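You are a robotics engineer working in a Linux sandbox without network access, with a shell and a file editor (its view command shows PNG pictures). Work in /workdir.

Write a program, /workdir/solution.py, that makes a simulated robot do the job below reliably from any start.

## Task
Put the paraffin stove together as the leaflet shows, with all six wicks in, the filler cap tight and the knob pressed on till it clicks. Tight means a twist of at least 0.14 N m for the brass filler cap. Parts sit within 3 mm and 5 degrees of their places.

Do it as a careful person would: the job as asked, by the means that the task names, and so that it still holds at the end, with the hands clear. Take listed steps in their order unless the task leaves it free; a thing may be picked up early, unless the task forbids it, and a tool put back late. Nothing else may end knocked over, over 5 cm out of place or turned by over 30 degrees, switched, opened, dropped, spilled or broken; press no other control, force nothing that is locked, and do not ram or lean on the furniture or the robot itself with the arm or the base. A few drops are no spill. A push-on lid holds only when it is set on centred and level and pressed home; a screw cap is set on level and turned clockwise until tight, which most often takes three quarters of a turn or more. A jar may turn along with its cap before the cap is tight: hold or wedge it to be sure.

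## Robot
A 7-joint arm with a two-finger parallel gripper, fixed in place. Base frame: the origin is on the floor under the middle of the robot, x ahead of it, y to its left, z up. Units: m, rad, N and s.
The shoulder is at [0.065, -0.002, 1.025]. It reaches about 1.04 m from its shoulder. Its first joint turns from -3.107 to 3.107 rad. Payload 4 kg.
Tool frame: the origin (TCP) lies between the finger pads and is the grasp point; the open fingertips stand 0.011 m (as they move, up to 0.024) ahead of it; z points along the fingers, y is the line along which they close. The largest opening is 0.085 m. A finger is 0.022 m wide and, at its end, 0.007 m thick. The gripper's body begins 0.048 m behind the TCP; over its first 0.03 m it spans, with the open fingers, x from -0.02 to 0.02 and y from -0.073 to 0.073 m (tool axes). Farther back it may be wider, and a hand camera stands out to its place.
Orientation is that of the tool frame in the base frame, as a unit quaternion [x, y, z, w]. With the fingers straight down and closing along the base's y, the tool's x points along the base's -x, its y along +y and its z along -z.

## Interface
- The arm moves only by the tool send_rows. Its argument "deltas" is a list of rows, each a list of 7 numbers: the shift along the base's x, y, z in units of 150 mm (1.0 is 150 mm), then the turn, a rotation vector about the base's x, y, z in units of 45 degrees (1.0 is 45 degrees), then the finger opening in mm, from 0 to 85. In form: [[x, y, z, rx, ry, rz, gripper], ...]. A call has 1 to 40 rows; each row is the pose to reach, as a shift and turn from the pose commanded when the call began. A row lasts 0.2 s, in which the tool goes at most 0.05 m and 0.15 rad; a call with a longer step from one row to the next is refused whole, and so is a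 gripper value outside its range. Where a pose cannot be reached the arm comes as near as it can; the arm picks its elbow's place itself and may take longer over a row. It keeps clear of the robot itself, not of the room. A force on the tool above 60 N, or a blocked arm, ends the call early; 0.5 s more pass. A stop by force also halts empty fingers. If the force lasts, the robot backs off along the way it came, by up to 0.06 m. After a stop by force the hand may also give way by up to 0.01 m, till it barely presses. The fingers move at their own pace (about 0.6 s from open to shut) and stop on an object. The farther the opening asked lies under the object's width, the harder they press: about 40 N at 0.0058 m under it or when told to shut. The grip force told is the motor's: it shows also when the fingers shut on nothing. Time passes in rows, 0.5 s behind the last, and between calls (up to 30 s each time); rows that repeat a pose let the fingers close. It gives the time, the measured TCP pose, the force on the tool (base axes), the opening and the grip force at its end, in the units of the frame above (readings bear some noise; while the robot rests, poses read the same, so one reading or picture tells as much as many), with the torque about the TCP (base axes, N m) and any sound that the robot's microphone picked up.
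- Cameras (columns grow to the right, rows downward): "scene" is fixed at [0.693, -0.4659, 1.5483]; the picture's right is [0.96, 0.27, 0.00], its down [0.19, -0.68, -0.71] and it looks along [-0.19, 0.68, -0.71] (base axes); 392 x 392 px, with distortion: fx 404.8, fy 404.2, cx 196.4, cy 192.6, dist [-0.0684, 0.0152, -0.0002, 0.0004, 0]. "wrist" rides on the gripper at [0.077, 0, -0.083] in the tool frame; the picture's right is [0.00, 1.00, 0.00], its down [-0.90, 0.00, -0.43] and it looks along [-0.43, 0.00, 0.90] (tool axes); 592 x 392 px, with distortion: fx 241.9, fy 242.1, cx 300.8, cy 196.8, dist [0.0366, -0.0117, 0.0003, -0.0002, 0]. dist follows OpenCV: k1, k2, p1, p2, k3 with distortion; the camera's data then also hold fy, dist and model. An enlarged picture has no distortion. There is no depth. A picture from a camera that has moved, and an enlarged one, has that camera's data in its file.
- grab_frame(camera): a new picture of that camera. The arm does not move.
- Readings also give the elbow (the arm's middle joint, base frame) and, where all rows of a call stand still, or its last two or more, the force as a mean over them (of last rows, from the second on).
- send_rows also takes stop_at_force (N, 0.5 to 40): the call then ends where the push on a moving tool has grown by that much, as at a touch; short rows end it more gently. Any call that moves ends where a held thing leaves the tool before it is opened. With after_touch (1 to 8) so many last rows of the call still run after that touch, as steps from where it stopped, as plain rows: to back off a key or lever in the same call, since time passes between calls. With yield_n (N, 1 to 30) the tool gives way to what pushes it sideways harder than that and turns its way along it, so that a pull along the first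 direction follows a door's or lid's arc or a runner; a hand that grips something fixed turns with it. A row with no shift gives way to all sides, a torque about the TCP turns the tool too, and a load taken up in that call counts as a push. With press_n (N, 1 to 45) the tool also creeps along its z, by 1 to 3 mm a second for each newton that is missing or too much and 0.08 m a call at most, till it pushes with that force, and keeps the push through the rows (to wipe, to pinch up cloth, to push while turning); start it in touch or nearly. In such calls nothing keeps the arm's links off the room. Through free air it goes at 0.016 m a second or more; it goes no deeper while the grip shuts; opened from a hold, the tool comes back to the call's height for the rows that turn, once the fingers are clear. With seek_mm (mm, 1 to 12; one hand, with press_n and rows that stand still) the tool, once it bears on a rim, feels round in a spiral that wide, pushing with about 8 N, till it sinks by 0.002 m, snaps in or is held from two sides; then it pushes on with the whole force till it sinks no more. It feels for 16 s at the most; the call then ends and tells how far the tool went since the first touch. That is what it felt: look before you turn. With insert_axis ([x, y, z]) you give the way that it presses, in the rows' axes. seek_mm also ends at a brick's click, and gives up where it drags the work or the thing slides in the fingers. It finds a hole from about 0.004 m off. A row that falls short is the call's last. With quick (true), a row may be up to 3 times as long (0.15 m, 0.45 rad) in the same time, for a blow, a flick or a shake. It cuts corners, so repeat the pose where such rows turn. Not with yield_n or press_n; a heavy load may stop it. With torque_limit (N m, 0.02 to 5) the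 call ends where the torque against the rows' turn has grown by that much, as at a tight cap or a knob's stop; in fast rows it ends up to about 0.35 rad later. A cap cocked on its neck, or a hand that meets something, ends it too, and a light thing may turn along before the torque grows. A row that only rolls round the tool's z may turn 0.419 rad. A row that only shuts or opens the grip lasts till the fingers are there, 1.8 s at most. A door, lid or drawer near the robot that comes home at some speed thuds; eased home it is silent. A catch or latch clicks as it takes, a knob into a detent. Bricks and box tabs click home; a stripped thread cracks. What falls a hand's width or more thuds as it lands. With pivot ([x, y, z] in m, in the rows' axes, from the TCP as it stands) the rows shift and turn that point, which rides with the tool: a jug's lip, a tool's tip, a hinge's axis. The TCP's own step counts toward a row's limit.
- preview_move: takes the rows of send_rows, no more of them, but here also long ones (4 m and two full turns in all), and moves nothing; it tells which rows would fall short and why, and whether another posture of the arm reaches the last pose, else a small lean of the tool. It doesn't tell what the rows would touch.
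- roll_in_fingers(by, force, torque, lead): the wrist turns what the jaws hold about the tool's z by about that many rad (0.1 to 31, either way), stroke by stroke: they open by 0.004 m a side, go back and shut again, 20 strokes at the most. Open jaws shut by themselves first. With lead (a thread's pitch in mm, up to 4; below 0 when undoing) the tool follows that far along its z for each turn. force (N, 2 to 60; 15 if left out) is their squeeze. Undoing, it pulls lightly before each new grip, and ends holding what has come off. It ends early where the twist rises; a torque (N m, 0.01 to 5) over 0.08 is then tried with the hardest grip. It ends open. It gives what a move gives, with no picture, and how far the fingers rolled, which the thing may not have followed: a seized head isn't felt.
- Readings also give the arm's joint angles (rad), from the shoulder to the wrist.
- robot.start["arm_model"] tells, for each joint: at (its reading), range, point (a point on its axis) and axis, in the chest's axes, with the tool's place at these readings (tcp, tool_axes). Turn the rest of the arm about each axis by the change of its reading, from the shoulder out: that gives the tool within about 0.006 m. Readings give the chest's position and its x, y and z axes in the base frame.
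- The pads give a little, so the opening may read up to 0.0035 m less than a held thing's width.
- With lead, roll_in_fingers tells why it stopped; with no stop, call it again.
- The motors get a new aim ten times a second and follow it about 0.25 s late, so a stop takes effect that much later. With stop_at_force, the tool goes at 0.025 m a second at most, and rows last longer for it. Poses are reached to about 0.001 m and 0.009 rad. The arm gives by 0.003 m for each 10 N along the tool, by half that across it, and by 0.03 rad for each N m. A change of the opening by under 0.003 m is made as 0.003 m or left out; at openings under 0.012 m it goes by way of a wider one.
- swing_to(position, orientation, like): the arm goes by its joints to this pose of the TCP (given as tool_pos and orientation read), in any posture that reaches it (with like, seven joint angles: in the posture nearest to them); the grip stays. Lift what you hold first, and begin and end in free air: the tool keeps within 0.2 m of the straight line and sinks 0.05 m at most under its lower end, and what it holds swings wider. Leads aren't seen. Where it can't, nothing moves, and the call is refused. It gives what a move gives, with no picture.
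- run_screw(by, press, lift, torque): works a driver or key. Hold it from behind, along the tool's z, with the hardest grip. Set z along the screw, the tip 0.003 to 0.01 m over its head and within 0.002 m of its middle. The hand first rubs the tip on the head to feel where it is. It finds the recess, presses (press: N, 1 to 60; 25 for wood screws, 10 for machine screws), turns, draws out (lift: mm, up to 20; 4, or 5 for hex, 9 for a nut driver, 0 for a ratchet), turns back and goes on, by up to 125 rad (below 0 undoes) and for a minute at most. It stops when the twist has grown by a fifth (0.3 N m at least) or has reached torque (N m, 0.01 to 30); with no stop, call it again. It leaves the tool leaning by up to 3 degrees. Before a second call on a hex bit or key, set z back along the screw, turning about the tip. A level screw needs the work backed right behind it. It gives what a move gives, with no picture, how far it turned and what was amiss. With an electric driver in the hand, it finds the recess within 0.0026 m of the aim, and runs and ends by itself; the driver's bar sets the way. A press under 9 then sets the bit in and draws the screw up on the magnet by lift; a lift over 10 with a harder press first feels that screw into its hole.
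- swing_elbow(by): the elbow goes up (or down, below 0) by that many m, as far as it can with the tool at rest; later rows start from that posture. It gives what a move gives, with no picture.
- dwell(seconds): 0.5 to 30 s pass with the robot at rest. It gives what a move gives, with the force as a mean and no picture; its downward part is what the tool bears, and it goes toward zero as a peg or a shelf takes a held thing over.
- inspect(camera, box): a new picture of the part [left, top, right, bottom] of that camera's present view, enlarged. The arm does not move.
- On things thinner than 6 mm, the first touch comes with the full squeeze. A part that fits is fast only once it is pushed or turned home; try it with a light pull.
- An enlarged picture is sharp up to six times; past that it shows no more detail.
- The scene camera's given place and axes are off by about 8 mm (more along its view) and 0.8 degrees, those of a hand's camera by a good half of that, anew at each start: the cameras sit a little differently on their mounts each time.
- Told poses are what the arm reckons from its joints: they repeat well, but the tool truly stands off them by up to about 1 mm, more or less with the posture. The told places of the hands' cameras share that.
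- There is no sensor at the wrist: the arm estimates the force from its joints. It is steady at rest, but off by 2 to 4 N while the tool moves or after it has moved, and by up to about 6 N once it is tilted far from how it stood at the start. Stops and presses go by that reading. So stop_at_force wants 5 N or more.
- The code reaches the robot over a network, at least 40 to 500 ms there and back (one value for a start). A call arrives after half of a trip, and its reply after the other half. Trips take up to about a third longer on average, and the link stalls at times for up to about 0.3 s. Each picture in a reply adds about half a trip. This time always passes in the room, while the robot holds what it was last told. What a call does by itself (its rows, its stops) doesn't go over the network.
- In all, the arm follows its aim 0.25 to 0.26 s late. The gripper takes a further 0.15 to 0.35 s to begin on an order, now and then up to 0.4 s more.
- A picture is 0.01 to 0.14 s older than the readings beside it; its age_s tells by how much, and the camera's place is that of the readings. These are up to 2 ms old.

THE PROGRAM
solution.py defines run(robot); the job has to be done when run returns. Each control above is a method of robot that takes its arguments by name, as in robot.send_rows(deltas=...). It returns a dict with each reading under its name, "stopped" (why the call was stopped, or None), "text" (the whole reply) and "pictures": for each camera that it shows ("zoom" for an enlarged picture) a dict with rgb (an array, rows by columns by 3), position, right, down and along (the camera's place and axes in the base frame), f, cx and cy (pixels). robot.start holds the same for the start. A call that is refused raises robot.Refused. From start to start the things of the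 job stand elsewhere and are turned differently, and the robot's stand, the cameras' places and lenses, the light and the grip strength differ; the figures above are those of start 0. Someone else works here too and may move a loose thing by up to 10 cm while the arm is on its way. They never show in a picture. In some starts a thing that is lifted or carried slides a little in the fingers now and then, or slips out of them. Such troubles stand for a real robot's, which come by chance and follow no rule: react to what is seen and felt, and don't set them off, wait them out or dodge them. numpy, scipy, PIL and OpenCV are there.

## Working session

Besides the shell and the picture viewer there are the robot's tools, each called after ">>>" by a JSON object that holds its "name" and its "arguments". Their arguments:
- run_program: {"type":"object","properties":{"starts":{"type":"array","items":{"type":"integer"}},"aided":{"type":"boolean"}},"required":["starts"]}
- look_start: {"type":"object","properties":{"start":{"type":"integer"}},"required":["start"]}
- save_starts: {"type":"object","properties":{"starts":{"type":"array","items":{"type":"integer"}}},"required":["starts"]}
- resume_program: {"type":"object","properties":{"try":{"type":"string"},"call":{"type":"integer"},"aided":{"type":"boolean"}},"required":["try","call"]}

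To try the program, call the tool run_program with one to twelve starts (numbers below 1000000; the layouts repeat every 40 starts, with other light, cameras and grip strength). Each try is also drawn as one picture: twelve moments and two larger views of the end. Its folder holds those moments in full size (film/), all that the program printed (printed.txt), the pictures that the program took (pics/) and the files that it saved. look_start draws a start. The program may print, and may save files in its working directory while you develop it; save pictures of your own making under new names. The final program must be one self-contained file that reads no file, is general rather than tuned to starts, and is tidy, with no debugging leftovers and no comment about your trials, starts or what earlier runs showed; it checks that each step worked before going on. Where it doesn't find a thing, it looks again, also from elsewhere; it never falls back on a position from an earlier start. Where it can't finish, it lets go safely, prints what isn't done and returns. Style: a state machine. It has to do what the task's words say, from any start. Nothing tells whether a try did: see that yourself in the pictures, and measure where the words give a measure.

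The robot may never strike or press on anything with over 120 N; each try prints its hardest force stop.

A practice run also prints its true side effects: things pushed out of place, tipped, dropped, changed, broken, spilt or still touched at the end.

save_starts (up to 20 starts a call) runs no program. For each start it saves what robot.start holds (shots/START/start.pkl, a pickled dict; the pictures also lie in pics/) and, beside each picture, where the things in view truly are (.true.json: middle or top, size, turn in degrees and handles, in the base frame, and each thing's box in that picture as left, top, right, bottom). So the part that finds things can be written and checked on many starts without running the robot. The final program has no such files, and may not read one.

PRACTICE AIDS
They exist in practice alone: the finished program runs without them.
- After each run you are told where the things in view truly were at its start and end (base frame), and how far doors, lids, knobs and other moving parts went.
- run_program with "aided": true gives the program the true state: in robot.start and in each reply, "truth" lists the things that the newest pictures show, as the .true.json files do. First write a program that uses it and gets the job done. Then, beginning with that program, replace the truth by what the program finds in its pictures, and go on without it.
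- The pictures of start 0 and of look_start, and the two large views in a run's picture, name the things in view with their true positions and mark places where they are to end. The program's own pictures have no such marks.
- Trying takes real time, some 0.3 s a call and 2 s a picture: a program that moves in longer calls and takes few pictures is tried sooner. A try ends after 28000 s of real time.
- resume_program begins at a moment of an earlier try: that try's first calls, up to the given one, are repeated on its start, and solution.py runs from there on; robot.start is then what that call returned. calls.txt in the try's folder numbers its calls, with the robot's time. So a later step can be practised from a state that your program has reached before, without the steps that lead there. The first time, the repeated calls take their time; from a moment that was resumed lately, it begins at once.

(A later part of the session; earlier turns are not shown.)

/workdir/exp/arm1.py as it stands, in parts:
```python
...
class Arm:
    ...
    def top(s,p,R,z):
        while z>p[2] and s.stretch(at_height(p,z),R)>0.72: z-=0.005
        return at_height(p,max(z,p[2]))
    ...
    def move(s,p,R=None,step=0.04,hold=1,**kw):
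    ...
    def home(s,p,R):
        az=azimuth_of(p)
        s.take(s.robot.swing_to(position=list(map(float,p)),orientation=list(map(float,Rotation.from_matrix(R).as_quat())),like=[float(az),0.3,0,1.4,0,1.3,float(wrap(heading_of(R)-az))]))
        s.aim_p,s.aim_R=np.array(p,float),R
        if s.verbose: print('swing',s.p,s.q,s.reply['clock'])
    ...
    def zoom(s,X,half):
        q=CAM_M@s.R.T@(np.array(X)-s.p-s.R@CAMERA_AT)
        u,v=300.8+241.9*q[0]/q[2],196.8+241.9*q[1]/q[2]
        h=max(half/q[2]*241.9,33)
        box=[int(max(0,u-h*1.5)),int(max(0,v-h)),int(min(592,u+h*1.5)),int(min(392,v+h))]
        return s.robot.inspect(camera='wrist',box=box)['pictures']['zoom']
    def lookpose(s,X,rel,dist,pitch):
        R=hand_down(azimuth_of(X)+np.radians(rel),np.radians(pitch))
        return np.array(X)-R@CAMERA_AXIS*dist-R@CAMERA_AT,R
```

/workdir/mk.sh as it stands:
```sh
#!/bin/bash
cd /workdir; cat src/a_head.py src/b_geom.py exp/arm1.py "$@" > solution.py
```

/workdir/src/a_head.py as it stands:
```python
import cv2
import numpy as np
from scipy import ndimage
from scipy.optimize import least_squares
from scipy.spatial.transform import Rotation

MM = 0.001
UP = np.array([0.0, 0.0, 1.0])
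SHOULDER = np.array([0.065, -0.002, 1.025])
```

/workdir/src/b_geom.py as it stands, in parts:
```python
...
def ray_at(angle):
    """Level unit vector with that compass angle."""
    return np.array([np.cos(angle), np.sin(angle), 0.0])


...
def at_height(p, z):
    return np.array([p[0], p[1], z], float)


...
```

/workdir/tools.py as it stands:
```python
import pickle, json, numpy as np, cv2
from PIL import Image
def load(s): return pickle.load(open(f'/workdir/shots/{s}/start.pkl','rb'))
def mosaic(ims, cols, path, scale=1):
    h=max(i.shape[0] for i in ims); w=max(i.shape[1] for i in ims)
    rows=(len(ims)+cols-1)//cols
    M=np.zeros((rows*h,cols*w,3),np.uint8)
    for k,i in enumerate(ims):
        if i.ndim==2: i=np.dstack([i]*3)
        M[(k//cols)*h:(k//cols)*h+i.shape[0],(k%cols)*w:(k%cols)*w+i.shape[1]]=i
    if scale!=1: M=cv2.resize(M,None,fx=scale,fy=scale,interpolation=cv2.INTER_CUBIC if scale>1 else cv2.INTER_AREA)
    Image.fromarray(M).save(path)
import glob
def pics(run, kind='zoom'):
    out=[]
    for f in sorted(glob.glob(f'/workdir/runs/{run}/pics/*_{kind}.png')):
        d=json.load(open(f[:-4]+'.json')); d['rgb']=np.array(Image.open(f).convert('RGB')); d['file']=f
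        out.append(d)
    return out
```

```bash
cd /workdir && cat > exp/e4.py <<'E'
def run(robot):
    a=Arm(robot); S=[]
    T={}
    def note(r):
        for t in r.get('truth',[]):
            T[(t['name'],tuple(np.round(t['centre'],2)))]=t
    note(robot.start)
    def shot(tag,box=None,X=None,half=None):
        z=a.zoom(X,half) if X is not None else robot.inspect(camera='wrist',box=box or [0,0,592,392])['pictures']['zoom']
        S.append(dict(tag=tag,p=a.p,R=a.R,w=a.width,**z))
    a.move(a.top(a.p,a.R,1.15))
    tank=[t for t in T.values() if 'tank' in t['name']]
    c=np.array(tank[0]['centre']) if tank else np.array([.48,.36,.79])
    p,R=a.lookpose(c,0,.42,22); a.home(p,R); shot('first'); note(robot.grab_frame(camera='wrist'))
    tank=[t for t in T.values() if 'tank' in t['name']][0]
    c=at_height(tank['centre'],.825); yaw=np.radians(tank['yaw'])
    for rel,pitch,d in ((0,25,.26),(75,5,.24),(-75,5,.24),(0,5,.22)):
        a.move(*a.lookpose(c,rel,d,pitch)); shot('tank',X=c,half=.105)
    for s in (-.24,.02,.28):
        X=at_height(c,.74)+ray_at(yaw)*s-ray_at(yaw+np.pi/2)*.05
        a.move(*a.lookpose(X,0,.42,20)); shot('wide'); note(robot.grab_frame(camera='wrist'))
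        shot('mid',[130,20,470,246])
    pickle.dump((S,list(T.values())),open('shots.pkl','wb'))
E
./mk.sh exp/e4.py
```

```text
(no output)
```

>>> {"name": "run_program", "arguments": {"starts": [0,1,2,3,4,5,6,7,8,9], "aided": true}}

```text
start 0: the program ran to its end; ended at 31 s after 24 calls; force stops 0; side effects: none; picture: runs/013_start0/film.png
truly, at the start (base frame, m): stove tank middle [0.576, 0.366, 0.79], turned -48.0 degrees; cotton wick middle [0.235, 0.527, 0.772], turned -44.0 degrees; cotton wick middle [0.265, 0.498, 0.772], turned -44.0 degrees; cotton wick middle [0.295, 0.468, 0.772], turned -44.0 degrees; cotton wick middle [0.325, 0.439, 0.772], turned -44.0 degrees; cotton wick middle [0.355, 0.41, 0.772], turned -44.0 degrees; cotton wick middle [0.265, 0.558, 0.772], turned -44.0 degrees; stove leg middle [0.326, 0.5, 0.818], turned -44.0 degrees; stove leg middle [0.356, 0.47, 0.818], turned -44.0 degrees; stove leg middle [0.386, 0.441, 0.818], turned -44.0 degrees; inner burner sleeve middle [0.55, 0.174, 0.77], turned -64.0 degrees; outer burner sleeve middle [0.641, 0.137, 0.775], turned -44.0 degrees; green chimney middle [0.463, 0.529, 0.787], turned -43.0 degrees; black top ring middle [0.828, 0.17, 0.748], turned -44.0 degrees; pan support middle [0.38, 0.693, 0.755], turned 145.0 degrees; brass filler cap middle [0.799, -0.022, 0.748], turned 68.0 degrees
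truly, at the end (base frame, m): stove tank middle [0.576, 0.366, 0.79], turned -48.0 degrees; cotton wick middle [0.235, 0.527, 0.772], turned -44.0 degrees; cotton wick middle [0.265, 0.498, 0.772], turned -44.0 degrees; cotton wick middle [0.295, 0.468, 0.772], turned -44.0 degrees; cotton wick middle [0.325, 0.439, 0.772], turned -44.0 degrees; cotton wick middle [0.355, 0.41, 0.772], turned -44.0 degrees; cotton wick middle [0.265, 0.558, 0.772], turned -44.0 degrees; stove leg middle [0.326, 0.5, 0.818], turned -44.0 degrees; stove leg middle [0.356, 0.47, 0.818], turned -44.0 degrees; stove leg middle [0.386, 0.441, 0.818], turned -44.0 degrees; inner burner sleeve middle [0.55, 0.174, 0.77], turned -64.0 degrees; outer burner sleeve middle [0.641, 0.137, 0.775], turned -44.0 degrees; green chimney middle [0.463, 0.529, 0.787], turned -43.0 degrees; black top ring middle [0.828, 0.17, 0.748], turned -44.0 degrees; pan support middle [0.38, 0.693, 0.755], turned 145.0 degrees; brass filler cap middle [0.799, -0.022, 0.748], turned 68.0 degrees

start 1: the program ran to its end; ended at 28 s after 24 calls; force stops 0; side effects: none; picture: runs/013_start1/film.png
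truly, at the start (base frame, m): stove tank middle [0.499, 0.439, 0.79], turned -46.0 degrees; cotton wick middle [0.155, 0.589, 0.772], turned -47.0 degrees; cotton wick middle [0.184, 0.558, 0.772], turned -47.0 degrees; cotton wick middle [0.213, 0.528, 0.772], turned -47.0 degrees; cotton wick middle [0.241, 0.497, 0.772], turned -47.0 degrees; cotton wick middle [0.27, 0.467, 0.772], turned -47.0 degrees; cotton wick middle [0.187, 0.619, 0.772], turned -47.0 degrees; stove leg middle [0.245, 0.558, 0.818], turned -47.0 degrees; stove leg middle [0.273, 0.527, 0.818], turned -47.0 degrees; stove leg middle [0.302, 0.497, 0.818], turned -47.0 degrees; inner burner sleeve middle [0.614, 0.143, 0.77], turned -28.0 degrees; outer burner sleeve middle [0.543, 0.23, 0.775], turned -43.0 degrees; green chimney middle [0.351, 0.595, 0.787], turned -139.0 degrees; black top ring middle [0.779, 0.215, 0.748], turned -43.0 degrees; pan support middle [0.285, 0.801, 0.755], turned -97.0 degrees; brass filler cap middle [0.656, 0.058, 0.748], turned -45.0 degrees
truly, at the end (base frame, m): stove tank middle [0.499, 0.439, 0.79], turned -46.0 degrees; cotton wick middle [0.155, 0.589, 0.772], turned -47.0 degrees; cotton wick middle [0.184, 0.558, 0.772], turned -47.0 degrees; cotton wick middle [0.213, 0.528, 0.772], turned -47.0 degrees; cotton wick middle [0.241, 0.497, 0.772], turned -47.0 degrees; cotton wick middle [0.27, 0.467, 0.772], turned -47.0 degrees; cotton wick middle [0.187, 0.619, 0.772], turned -47.0 degrees; stove leg middle [0.245, 0.558, 0.818], turned -47.0 degrees; stove leg middle [0.273, 0.527, 0.818], turned -47.0 degrees; stove leg middle [0.302, 0.497, 0.818], turned -47.0 degrees; inner burner sleeve middle [0.614, 0.143, 0.77], turned -28.0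 degrees; outer burner sleeve middle [0.543, 0.23, 0.775], turned -43.0 degrees; green chimney middle [0.351, 0.595, 0.787], turned -139.0 degrees; black top ring middle [0.779, 0.215, 0.748], turned -43.0 degrees; pan support middle [0.285, 0.801, 0.755], turned -97.0 degrees; brass filler cap middle [0.656, 0.058, 0.748], turned -45.0 degrees

start 2: the program ran to its end; ended at 30 s after 24 calls; force stops 0; side effects: none; picture: runs/013_start2/film.png
truly, at the start (base frame, m): stove tank middle [0.583, 0.428, 0.79], turned -45.0 degrees; cotton wick middle [0.224, 0.607, 0.772], turned -46.0 degrees; cotton wick middle [0.254, 0.577, 0.772], turned -46.0 degrees; cotton wick middle [0.283, 0.547, 0.772], turned -46.0 degrees; cotton wick middle [0.312, 0.517, 0.772], turned -46.0 degrees; cotton wick middle [0.341, 0.487, 0.772], turned -46.0 degrees; cotton wick middle [0.256, 0.638, 0.772], turned -46.0 degrees; stove leg middle [0.314, 0.578, 0.818], turned -46.0 degrees; stove leg middle [0.344, 0.548, 0.818], turned -46.0 degrees; stove leg middle [0.373, 0.517, 0.818], turned -46.0 degrees; inner burner sleeve middle [0.671, 0.146, 0.77], turned -22.0 degrees; outer burner sleeve middle [0.619, 0.231, 0.775], turned -45.0 degrees; green chimney middle [0.499, 0.613, 0.787], turned -47.0 degrees; black top ring middle [0.842, 0.205, 0.748], turned -52.0 degrees; pan support middle [0.45, 0.807, 0.755], turned -159.0 degrees; brass filler cap middle [0.713, 0.083, 0.748], turned 53.0 degrees
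truly, at the end (base frame, m): stove tank middle [0.583, 0.428, 0.79], turned -45.0 degrees; cotton wick middle [0.224, 0.607, 0.772], turned -46.0 degrees; cotton wick middle [0.254, 0.577, 0.772], turned -46.0 degrees; cotton wick middle [0.283, 0.547, 0.772], turned -46.0 degrees; cotton wick middle [0.312, 0.517, 0.772], turned -46.0 degrees; cotton wick middle [0.341, 0.487, 0.772], turned -46.0 degrees; cotton wick middle [0.256, 0.638, 0.772], turned -46.0 degrees; stove leg middle [0.314, 0.578, 0.818], turned -46.0 degrees; stove leg middle [0.344, 0.548, 0.818], turned -46.0 degrees; stove leg middle [0.373, 0.517, 0.818], turned -46.0 degrees; inner burner sleeve middle [0.671, 0.146, 0.77], turned -22.0 degrees; outer burner sleeve middle [0.619, 0.231, 0.775], turned -45.0 degrees; green chimney middle [0.499, 0.613, 0.787], turned -47.0 degrees; black top ring middle [0.842, 0.205, 0.748], turned -52.0 degrees; brass filler cap middle [0.713, 0.083, 0.748], turned 53.0 degrees; red wick knob middle [0.775, 0.007, 0.749], turned -116.0 degrees

start 3: the program ran to its end; ended at 28 s after 24 calls; force stops 0; side effects: none; picture: runs/013_start3/film.png
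truly, at the start (base frame, m): stove tank middle [0.371, 0.357, 0.79], turned -45.0 degrees; cotton wick middle [0.04, 0.564, 0.772], turned -50.0 degrees; cotton wick middle [0.067, 0.532, 0.772], turned -50.0 degrees; cotton wick middle [0.094, 0.5, 0.772], turned -50.0 degrees; cotton wick middle [0.121, 0.468, 0.772], turned -50.0 degrees; cotton wick middle [0.147, 0.435, 0.772], turned -50.0 degrees; cotton wick middle [0.074, 0.593, 0.772], turned -50.0 degrees; stove leg middle [0.127, 0.528, 0.818], turned -50.0 degrees; stove leg middle [0.154, 0.496, 0.818], turned -50.0 degrees; stove leg middle [0.181, 0.464, 0.818], turned -50.0 degrees; inner burner sleeve middle [0.47, 0.078, 0.77], turned -51.0 degrees; outer burner sleeve middle [0.399, 0.149, 0.775], turned -42.0 degrees; green chimney middle [0.285, 0.532, 0.787], turned -47.0 degrees; black top ring middle [0.601, 0.163, 0.748], turned -45.0 degrees; pan support middle [0.189, 0.682, 0.755], turned -164.0 degrees; brass filler cap middle [0.507, 0.294, 0.748], turned -37.0 degrees
truly, at the end (base frame, m): stove tank middle [0.371, 0.357, 0.79], turned -45.0 degrees; cotton wick middle [0.04, 0.564, 0.772], turned -50.0 degrees; cotton wick middle [0.067, 0.532, 0.772], turned -50.0 degrees; cotton wick middle [0.094, 0.5, 0.772], turned -50.0 degrees; cotton wick middle [0.121, 0.468, 0.772], turned -50.0 degrees; cotton wick middle [0.147, 0.435, 0.772], turned -50.0 degrees; cotton wick middle [0.074, 0.593, 0.772], turned -50.0 degrees; stove leg middle [0.127, 0.528, 0.818], turned -50.0 degrees; stove leg middle [0.154, 0.496, 0.818], turned -50.0 degrees; stove leg middle [0.181, 0.464, 0.818], turned -50.0 degrees; inner burner sleeve middle [0.47, 0.078, 0.77], turned -51.0 degrees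; outer burner sleeve middle [0.399, 0.149, 0.775], turned -42.0 degrees; green chimney middle [0.285, 0.532, 0.787], turned -47.0 degrees; black top ring middle [0.601, 0.163, 0.748], turned -45.0 degrees; pan support middle [0.189, 0.682, 0.755], turned -164.0 degrees; brass filler cap middle [0.507, 0.294, 0.748], turned -37.0 degrees

start 4: the program ran to its end; ended at 30 s after 24 calls; force stops 0; side effects: none; picture: runs/013_start4/film.png
truly, at the start (base frame, m): stove tank middle [0.477, 0.322, 0.79], turned -45.0 degrees; cotton wick middle [0.158, 0.452, 0.772], turned -41.0 degrees; cotton wick middle [0.19, 0.425, 0.772], turned -41.0 degrees; cotton wick middle [0.221, 0.397, 0.772], turned -41.0 degrees; cotton wick middle [0.253, 0.369, 0.772], turned -41.0 degrees; cotton wick middle [0.284, 0.342, 0.772], turned -41.0 degrees; cotton wick middle [0.187, 0.485, 0.772], turned -41.0 degrees; stove leg middle [0.25, 0.43, 0.818], turned -41.0 degrees; stove leg middle [0.282, 0.402, 0.818], turned -41.0 degrees; stove leg middle [0.313, 0.375, 0.818], turned -41.0 degrees; inner burner sleeve middle [0.565, 0.015, 0.77], turned -35.0 degrees; outer burner sleeve middle [0.497, 0.109, 0.775], turned -45.0 degrees; green chimney middle [0.368, 0.495, 0.787], turned 22.0 degrees; black top ring middle [0.708, 0.135, 0.748], turned -48.0 degrees; pan support middle [0.317, 0.718, 0.755], turned -88.0 degrees; brass filler cap middle [0.659, -0.093, 0.748], turned 7.0 degrees
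truly, at the end (base frame, m): stove tank middle [0.477, 0.322, 0.79], turned -45.0 degrees; cotton wick middle [0.158, 0.452, 0.772], turned -41.0 degrees; cotton wick middle [0.19, 0.425, 0.772], turned -41.0 degrees; cotton wick middle [0.221, 0.397, 0.772], turned -41.0 degrees; cotton wick middle [0.253, 0.369, 0.772], turned -41.0 degrees; cotton wick middle [0.284, 0.342, 0.772], turned -41.0 degrees; cotton wick middle [0.187, 0.485, 0.772], turned -41.0 degrees; stove leg middle [0.25, 0.43, 0.818], turned -41.0 degrees; stove leg middle [0.282, 0.402, 0.818], turned -41.0 degrees; stove leg middle [0.313, 0.375, 0.818], turned -41.0 degrees; inner burner sleeve middle [0.565, 0.015, 0.77], turned -35.0 degrees; outer burner sleeve middle [0.497, 0.109, 0.775], turned -45.0 degrees; green chimney middle [0.368, 0.495, 0.787], turned 22.0 degrees; black top ring middle [0.708, 0.135, 0.748], turned -48.0 degrees; pan support middle [0.317, 0.718, 0.755], turned -88.0 degrees; brass filler cap middle [0.659, -0.093, 0.748], turned 7.0 degrees

start 5: the program ran to its end; ended at 31 s after 24 calls; force stops 0; side effects: none; picture: runs/013_start5/film.png
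truly, at the start (base frame, m): stove tank middle [0.442, 0.357, 0.79], turned -45.0 degrees; cotton wick middle [0.09, 0.521, 0.772], turned -45.0 degrees; cotton wick middle [0.119, 0.492, 0.772], turned -45.0 degrees; cotton wick middle [0.149, 0.462, 0.772], turned -45.0 degrees; cotton wick middle [0.179, 0.432, 0.772], turned -45.0 degrees; cotton wick middle [0.209, 0.403, 0.772], turned -45.0 degrees; cotton wick middle [0.121, 0.553, 0.772], turned -45.0 degrees; stove leg middle [0.18, 0.493, 0.818], turned -45.0 degrees; stove leg middle [0.21, 0.464, 0.818], turned -45.0 degrees; stove leg middle [0.24, 0.434, 0.818], turned -45.0 degrees; inner burner sleeve middle [0.546, 0.065, 0.77], turned -83.0 degrees; outer burner sleeve middle [0.467, 0.145, 0.775], turned -47.0 degrees; green chimney middle [0.326, 0.512, 0.787], turned -40.0 degrees; black top ring middle [0.672, 0.163, 0.748], turned -45.0 degrees; pan support middle [0.245, 0.67, 0.755], turned -144.0 degrees; brass filler cap middle [0.615, -0.055, 0.748], turned 55.0 degrees
truly, at the end (base frame, m): stove tank middle [0.442, 0.357, 0.79], turned -45.0 degrees; cotton wick middle [0.09, 0.521, 0.772], turned -45.0 degrees; cotton wick middle [0.119, 0.492, 0.772], turned -45.0 degrees; cotton wick middle [0.149, 0.462, 0.772], turned -45.0 degrees; cotton wick middle [0.179, 0.432, 0.772], turned -45.0 degrees; cotton wick middle [0.209, 0.403, 0.772], turned -45.0 degrees; cotton wick middle [0.121, 0.553, 0.772], turned -45.0 degrees; stove leg middle [0.18, 0.493, 0.818], turned -45.0 degrees; stove leg middle [0.21, 0.464, 0.818], turned -45.0 degrees; stove leg middle [0.24, 0.434, 0.818], turned -45.0 degrees; inner burner sleeve middle [0.546, 0.065, 0.77], turned -83.0 degrees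; outer burner sleeve middle [0.467, 0.145, 0.775], turned -47.0 degrees; green chimney middle [0.326, 0.512, 0.787], turned -40.0 degrees; black top ring middle [0.672, 0.163, 0.748], turned -45.0 degrees; pan support middle [0.245, 0.67, 0.755], turned -144.0 degrees; brass filler cap middle [0.615, -0.055, 0.748], turned 55.0 degrees

start 6: the program ran to its end; ended at 34 s after 24 calls; force stops 0; side effects: none; picture: runs/013_start6/film.png
truly, at the start (base frame, m): stove tank middle [0.442, 0.357, 0.79], turned -45.0 degrees; cotton wick middle [0.094, 0.504, 0.772], turned -47.0 degrees; cotton wick middle [0.123, 0.473, 0.772], turned -47.0 degrees; cotton wick middle [0.152, 0.442, 0.772], turned -47.0 degrees; cotton wick middle [0.18, 0.412, 0.772], turned -47.0 degrees; cotton wick middle [0.209, 0.381, 0.772], turned -47.0 degrees; cotton wick middle [0.126, 0.534, 0.772], turned -47.0 degrees; stove leg middle [0.184, 0.472, 0.818], turned -47.0 degrees; stove leg middle [0.212, 0.442, 0.818], turned -47.0 degrees; stove leg middle [0.241, 0.411, 0.818], turned -47.0 degrees; inner burner sleeve middle [0.552, 0.071, 0.77], turned -117.0 degrees; outer burner sleeve middle [0.478, 0.16, 0.775], turned -45.0 degrees; green chimney middle [0.308, 0.509, 0.787], turned 45.0 degrees; black top ring middle [0.672, 0.163, 0.748], turned -45.0 degrees; pan support middle [0.208, 0.652, 0.755], turned -54.0 degrees; brass filler cap middle [0.634, -0.066, 0.748], turned 97.0 degrees
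truly, at the end (base frame, m): stove tank middle [0.442, 0.357, 0.79], turned -45.0 degrees; cotton wick middle [0.094, 0.504, 0.772], turned -47.0 degrees; cotton wick middle [0.123, 0.473, 0.772], turned -47.0 degrees; cotton wick middle [0.152, 0.442, 0.772], turned -47.0 degrees; cotton wick middle [0.18, 0.412, 0.772], turned -47.0 degrees; cotton wick middle [0.209, 0.381, 0.772], turned -47.0 degrees; cotton wick middle [0.126, 0.534, 0.772], turned -47.0 degrees; stove leg middle [0.184, 0.472, 0.818], turned -47.0 degrees; stove leg middle [0.212, 0.442, 0.818], turned -47.0 degrees; stove leg middle [0.241, 0.411, 0.818], turned -47.0 degrees; inner burner sleeve middle [0.552, 0.071, 0.77], turned -117.0 degrees; outer burner sleeve middle [0.478, 0.16, 0.775], turned -45.0 degrees; green chimney middle [0.308, 0.509, 0.787], turned 45.0 degrees; black top ring middle [0.672, 0.163, 0.748], turned -45.0 degrees; pan support middle [0.208, 0.652, 0.755], turned -54.0 degrees; brass filler cap middle [0.634, -0.066, 0.748], turned 97.0 degrees

start 7: the program ran to its end; ended at 36 s after 24 calls; force stops 0; side effects: none; picture: runs/013_start7/film.png
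truly, at the start (base frame, m): stove tank middle [0.583, 0.286, 0.79], turned -45.0 degrees; cotton wick middle [0.257, 0.416, 0.772], turned -49.0 degrees; cotton wick middle [0.284, 0.384, 0.772], turned -49.0 degrees; cotton wick middle [0.311, 0.352, 0.772], turned -49.0 degrees; cotton wick middle [0.339, 0.32, 0.772], turned -49.0 degrees; cotton wick middle [0.366, 0.288, 0.772], turned -49.0 degrees; cotton wick middle [0.29, 0.445, 0.772], turned -49.0 degrees; stove leg middle [0.345, 0.381, 0.818], turned -49.0 degrees; stove leg middle [0.372, 0.349, 0.818], turned -49.0 degrees; stove leg middle [0.399, 0.317, 0.818], turned -49.0 degrees; inner burner sleeve middle [0.683, 0.027, 0.77], turned 45.0 degrees; outer burner sleeve middle [0.619, 0.089, 0.775], turned -45.0 degrees; green chimney middle [0.505, 0.47, 0.787], turned -45.0 degrees; black top ring middle [0.845, 0.075, 0.748], turned -43.0 degrees; pan support middle [0.433, 0.617, 0.755], turned 39.0 degrees; brass filler cap middle [0.643, -0.03, 0.748], turned 14.0 degrees
truly, at the end (base frame, m): stove tank middle [0.583, 0.286, 0.79], turned -45.0 degrees; cotton wick middle [0.257, 0.416, 0.772], turned -49.0 degrees; cotton wick middle [0.284, 0.384, 0.772], turned -49.0 degrees; cotton wick middle [0.311, 0.352, 0.772], turned -49.0 degrees; cotton wick middle [0.339, 0.32, 0.772], turned -49.0 degrees; cotton wick middle [0.366, 0.288, 0.772], turned -49.0 degrees; cotton wick middle [0.29, 0.445, 0.772], turned -49.0 degrees; stove leg middle [0.345, 0.381, 0.818], turned -49.0 degrees; stove leg middle [0.372, 0.349, 0.818], turned -49.0 degrees; stove leg middle [0.399, 0.317, 0.818], turned -49.0 degrees; inner burner sleeve middle [0.683, 0.027, 0.77], turned 45.0 degrees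; outer burner sleeve middle [0.619, 0.089, 0.775], turned -45.0 degrees; green chimney middle [0.505, 0.47, 0.787], turned -45.0 degrees; black top ring middle [0.845, 0.075, 0.748], turned -43.0 degrees; pan support middle [0.433, 0.617, 0.755], turned 39.0 degrees; brass filler cap middle [0.643, -0.03, 0.748], turned 14.0 degrees

start 8: the program ran to its end; ended at 33 s after 24 calls; force stops 0; side effects: none; picture: runs/013_start8/film.png
truly, at the start (base frame, m): stove tank middle [0.425, 0.431, 0.79], turned -43.0 degrees; cotton wick middle [0.092, 0.566, 0.772], turned -40.0 degrees; cotton wick middle [0.124, 0.539, 0.772], turned -40.0 degrees; cotton wick middle [0.156, 0.512, 0.772], turned -40.0 degrees; cotton wick middle [0.188, 0.485, 0.772], turned -40.0 degrees; cotton wick middle [0.22, 0.458, 0.772], turned -40.0 degrees; cotton wick middle [0.12, 0.6, 0.772], turned -40.0 degrees; stove leg middle [0.184, 0.545, 0.818], turned -40.0 degrees; stove leg middle [0.216, 0.518, 0.818], turned -40.0 degrees; stove leg middle [0.248, 0.491, 0.818], turned -40.0 degrees; inner burner sleeve middle [0.529, 0.145, 0.77], turned -118.0 degrees; outer burner sleeve middle [0.468, 0.224, 0.775], turned -47.0 degrees; green chimney middle [0.314, 0.598, 0.787], turned 30.0 degrees; black top ring middle [0.672, 0.233, 0.748], turned -45.0 degrees; pan support middle [0.177, 0.798, 0.755], turned -128.0 degrees; brass filler cap middle [0.575, 0.088, 0.748], turned -98.0 degrees
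truly, at the end (base frame, m): stove tank middle [0.425, 0.431, 0.79], turned -43.0 degrees; cotton wick middle [0.092, 0.566, 0.772], turned -40.0 degrees; cotton wick middle [0.124, 0.539, 0.772], turned -40.0 degrees; cotton wick middle [0.156, 0.512, 0.772], turned -40.0 degrees; cotton wick middle [0.188, 0.485, 0.772], turned -40.0 degrees; cotton wick middle [0.22, 0.458, 0.772], turned -40.0 degrees; cotton wick middle [0.12, 0.6, 0.772], turned -40.0 degrees; stove leg middle [0.184, 0.545, 0.818], turned -40.0 degrees; stove leg middle [0.216, 0.518, 0.818], turned -40.0 degrees; stove leg middle [0.248, 0.491, 0.818], turned -40.0 degrees; inner burner sleeve middle [0.529, 0.145, 0.77], turned -118.0 degrees; outer burner sleeve middle [0.468, 0.224, 0.775], turned -47.0 degrees; green chimney middle [0.314, 0.598, 0.787], turned 30.0 degrees; black top ring middle [0.672, 0.233, 0.748], turned -45.0 degrees; pan support middle [0.177, 0.798, 0.755], turned -128.0 degrees; brass filler cap middle [0.575, 0.088, 0.748], turned -98.0 degrees

start 9: the program ran to its end; ended at 30 s after 24 calls; force stops 0; side effects: none; picture: runs/013_start9/film.png
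truly, at the start (base frame, m): stove tank middle [0.513, 0.357, 0.79], turned -45.0 degrees; cotton wick middle [0.15, 0.55, 0.772], turned -31.0 degrees; cotton wick middle [0.186, 0.529, 0.772], turned -31.0 degrees; cotton wick middle [0.222, 0.507, 0.772], turned -31.0 degrees; cotton wick middle [0.258, 0.485, 0.772], turned -31.0 degrees; cotton wick middle [0.172, 0.588, 0.772], turned -31.0 degrees; stove leg middle [0.244, 0.545, 0.818], turned -31.0 degrees; stove leg middle [0.28, 0.523, 0.818], turned -31.0 degrees; stove leg middle [0.316, 0.501, 0.818], turned -31.0 degrees; inner burner sleeve middle [0.602, 0.059, 0.77], turned 116.0 degrees; outer burner sleeve middle [0.531, 0.14, 0.775], turned 48.0 degrees; green chimney middle [0.419, 0.535, 0.787], turned -45.0 degrees; black top ring middle [0.742, 0.163, 0.748], turned -45.0 degrees; pan support middle [0.392, 0.769, 0.755], turned 122.0 degrees; brass filler cap middle [0.725, -0.026, 0.748], turned -64.0 degrees; red wick knob middle [0.651, -0.017, 0.749], turned 7.0 degrees
truly, at the end (base frame, m): stove tank middle [0.513, 0.357, 0.79], turned -45.0 degrees; cotton wick middle [0.15, 0.55, 0.772], turned -31.0 degrees; cotton wick middle [0.186, 0.529, 0.772], turned -31.0 degrees; cotton wick middle [0.222, 0.507, 0.772], turned -31.0 degrees; cotton wick middle [0.258, 0.485, 0.772], turned -31.0 degrees; cotton wick middle [0.294, 0.464, 0.772], turned -31.0 degrees; cotton wick middle [0.172, 0.588, 0.772], turned -31.0 degrees; stove leg middle [0.244, 0.545, 0.818], turned -31.0 degrees; stove leg middle [0.28, 0.523, 0.818], turned -31.0 degrees; stove leg middle [0.316, 0.501, 0.818], turned -31.0 degrees; inner burner sleeve middle [0.602, 0.059, 0.77], turned 116.0 degrees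; outer burner sleeve middle [0.531, 0.14, 0.775], turned 48.0 degrees; green chimney middle [0.419, 0.535, 0.787], turned -45.0 degrees; black top ring middle [0.742, 0.163, 0.748], turned -45.0 degrees; pan support middle [0.392, 0.769, 0.755], turned 122.0 degrees; brass filler cap middle [0.725, -0.026, 0.748], turned -64.0 degrees
```

```bash
cd /workdir
python -c "
from tools import *
ims=[]
for s in range(10):
    S,T=pickle.load(open(f'runs/013_start{s}/shots.pkl','rb'))
    W=[x for x in S if x['tag']=='wide']
    ims.append(W[1]['rgb'][:300])
mosaic(ims,3,'tmp/m.png',1)
"
```

```text
(no output)
```

View /workdir/tmp/m.png

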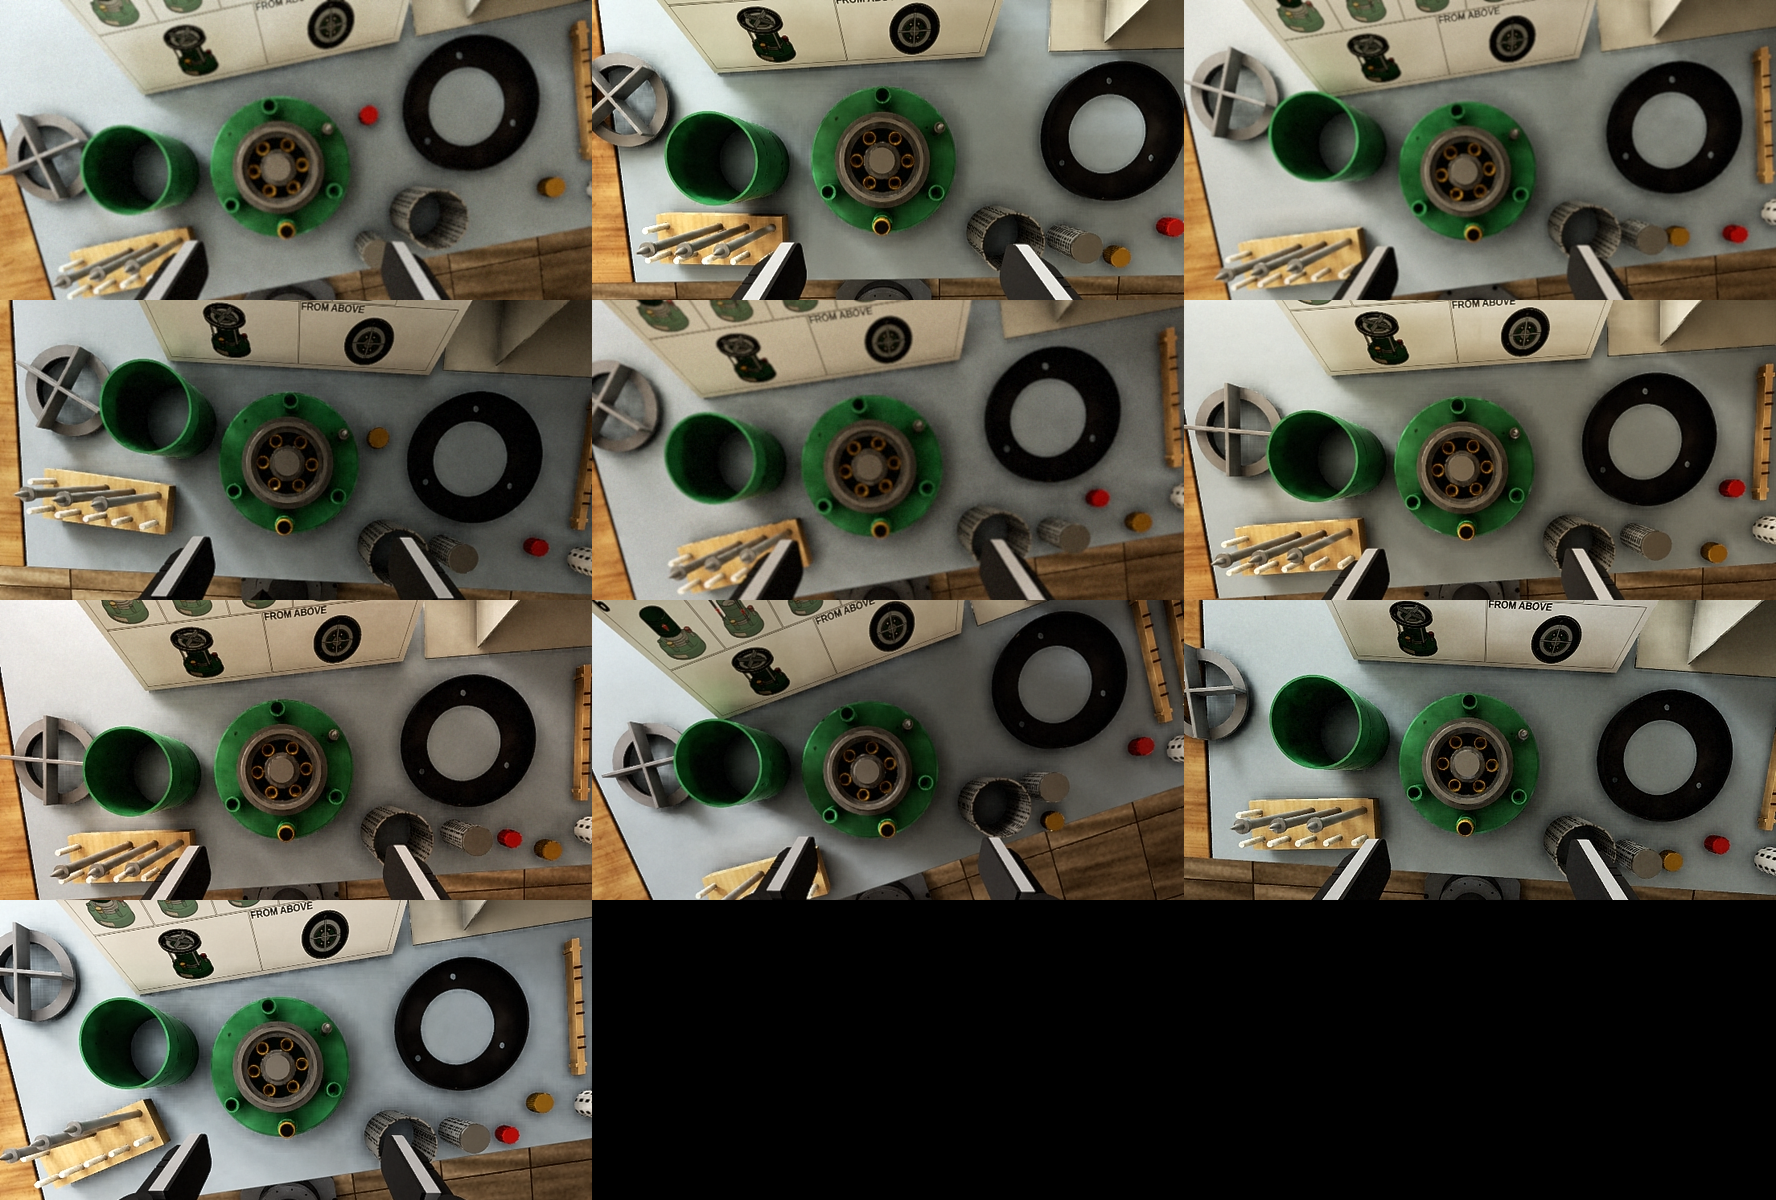

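```bash
cd /workdir && python -c "
from tools import *
for r in ('009_start9','010_start9','011_start9'): print(r,len(pics(r)))
P=pics('010_start9'); Q=pics('011_start9')
ims=[p['rgb'] for p in P]
for i,im in enumerate(ims): cv2.putText(im,str(i),(5,30),0,1,(255,255,0),2)
mosaic(ims[:30],6,'tmp/m.png',.55)
ims=[p['rgb'] for p in Q]
for i,im in enumerate(ims): cv2.putText(im,str(i),(5,30),0,1,(255,255,0),2)
mosaic(ims[:36],6,'tmp/m2.png',.55)
"
```

```text
009_start9 8
010_start9 35
011_start9 24
```

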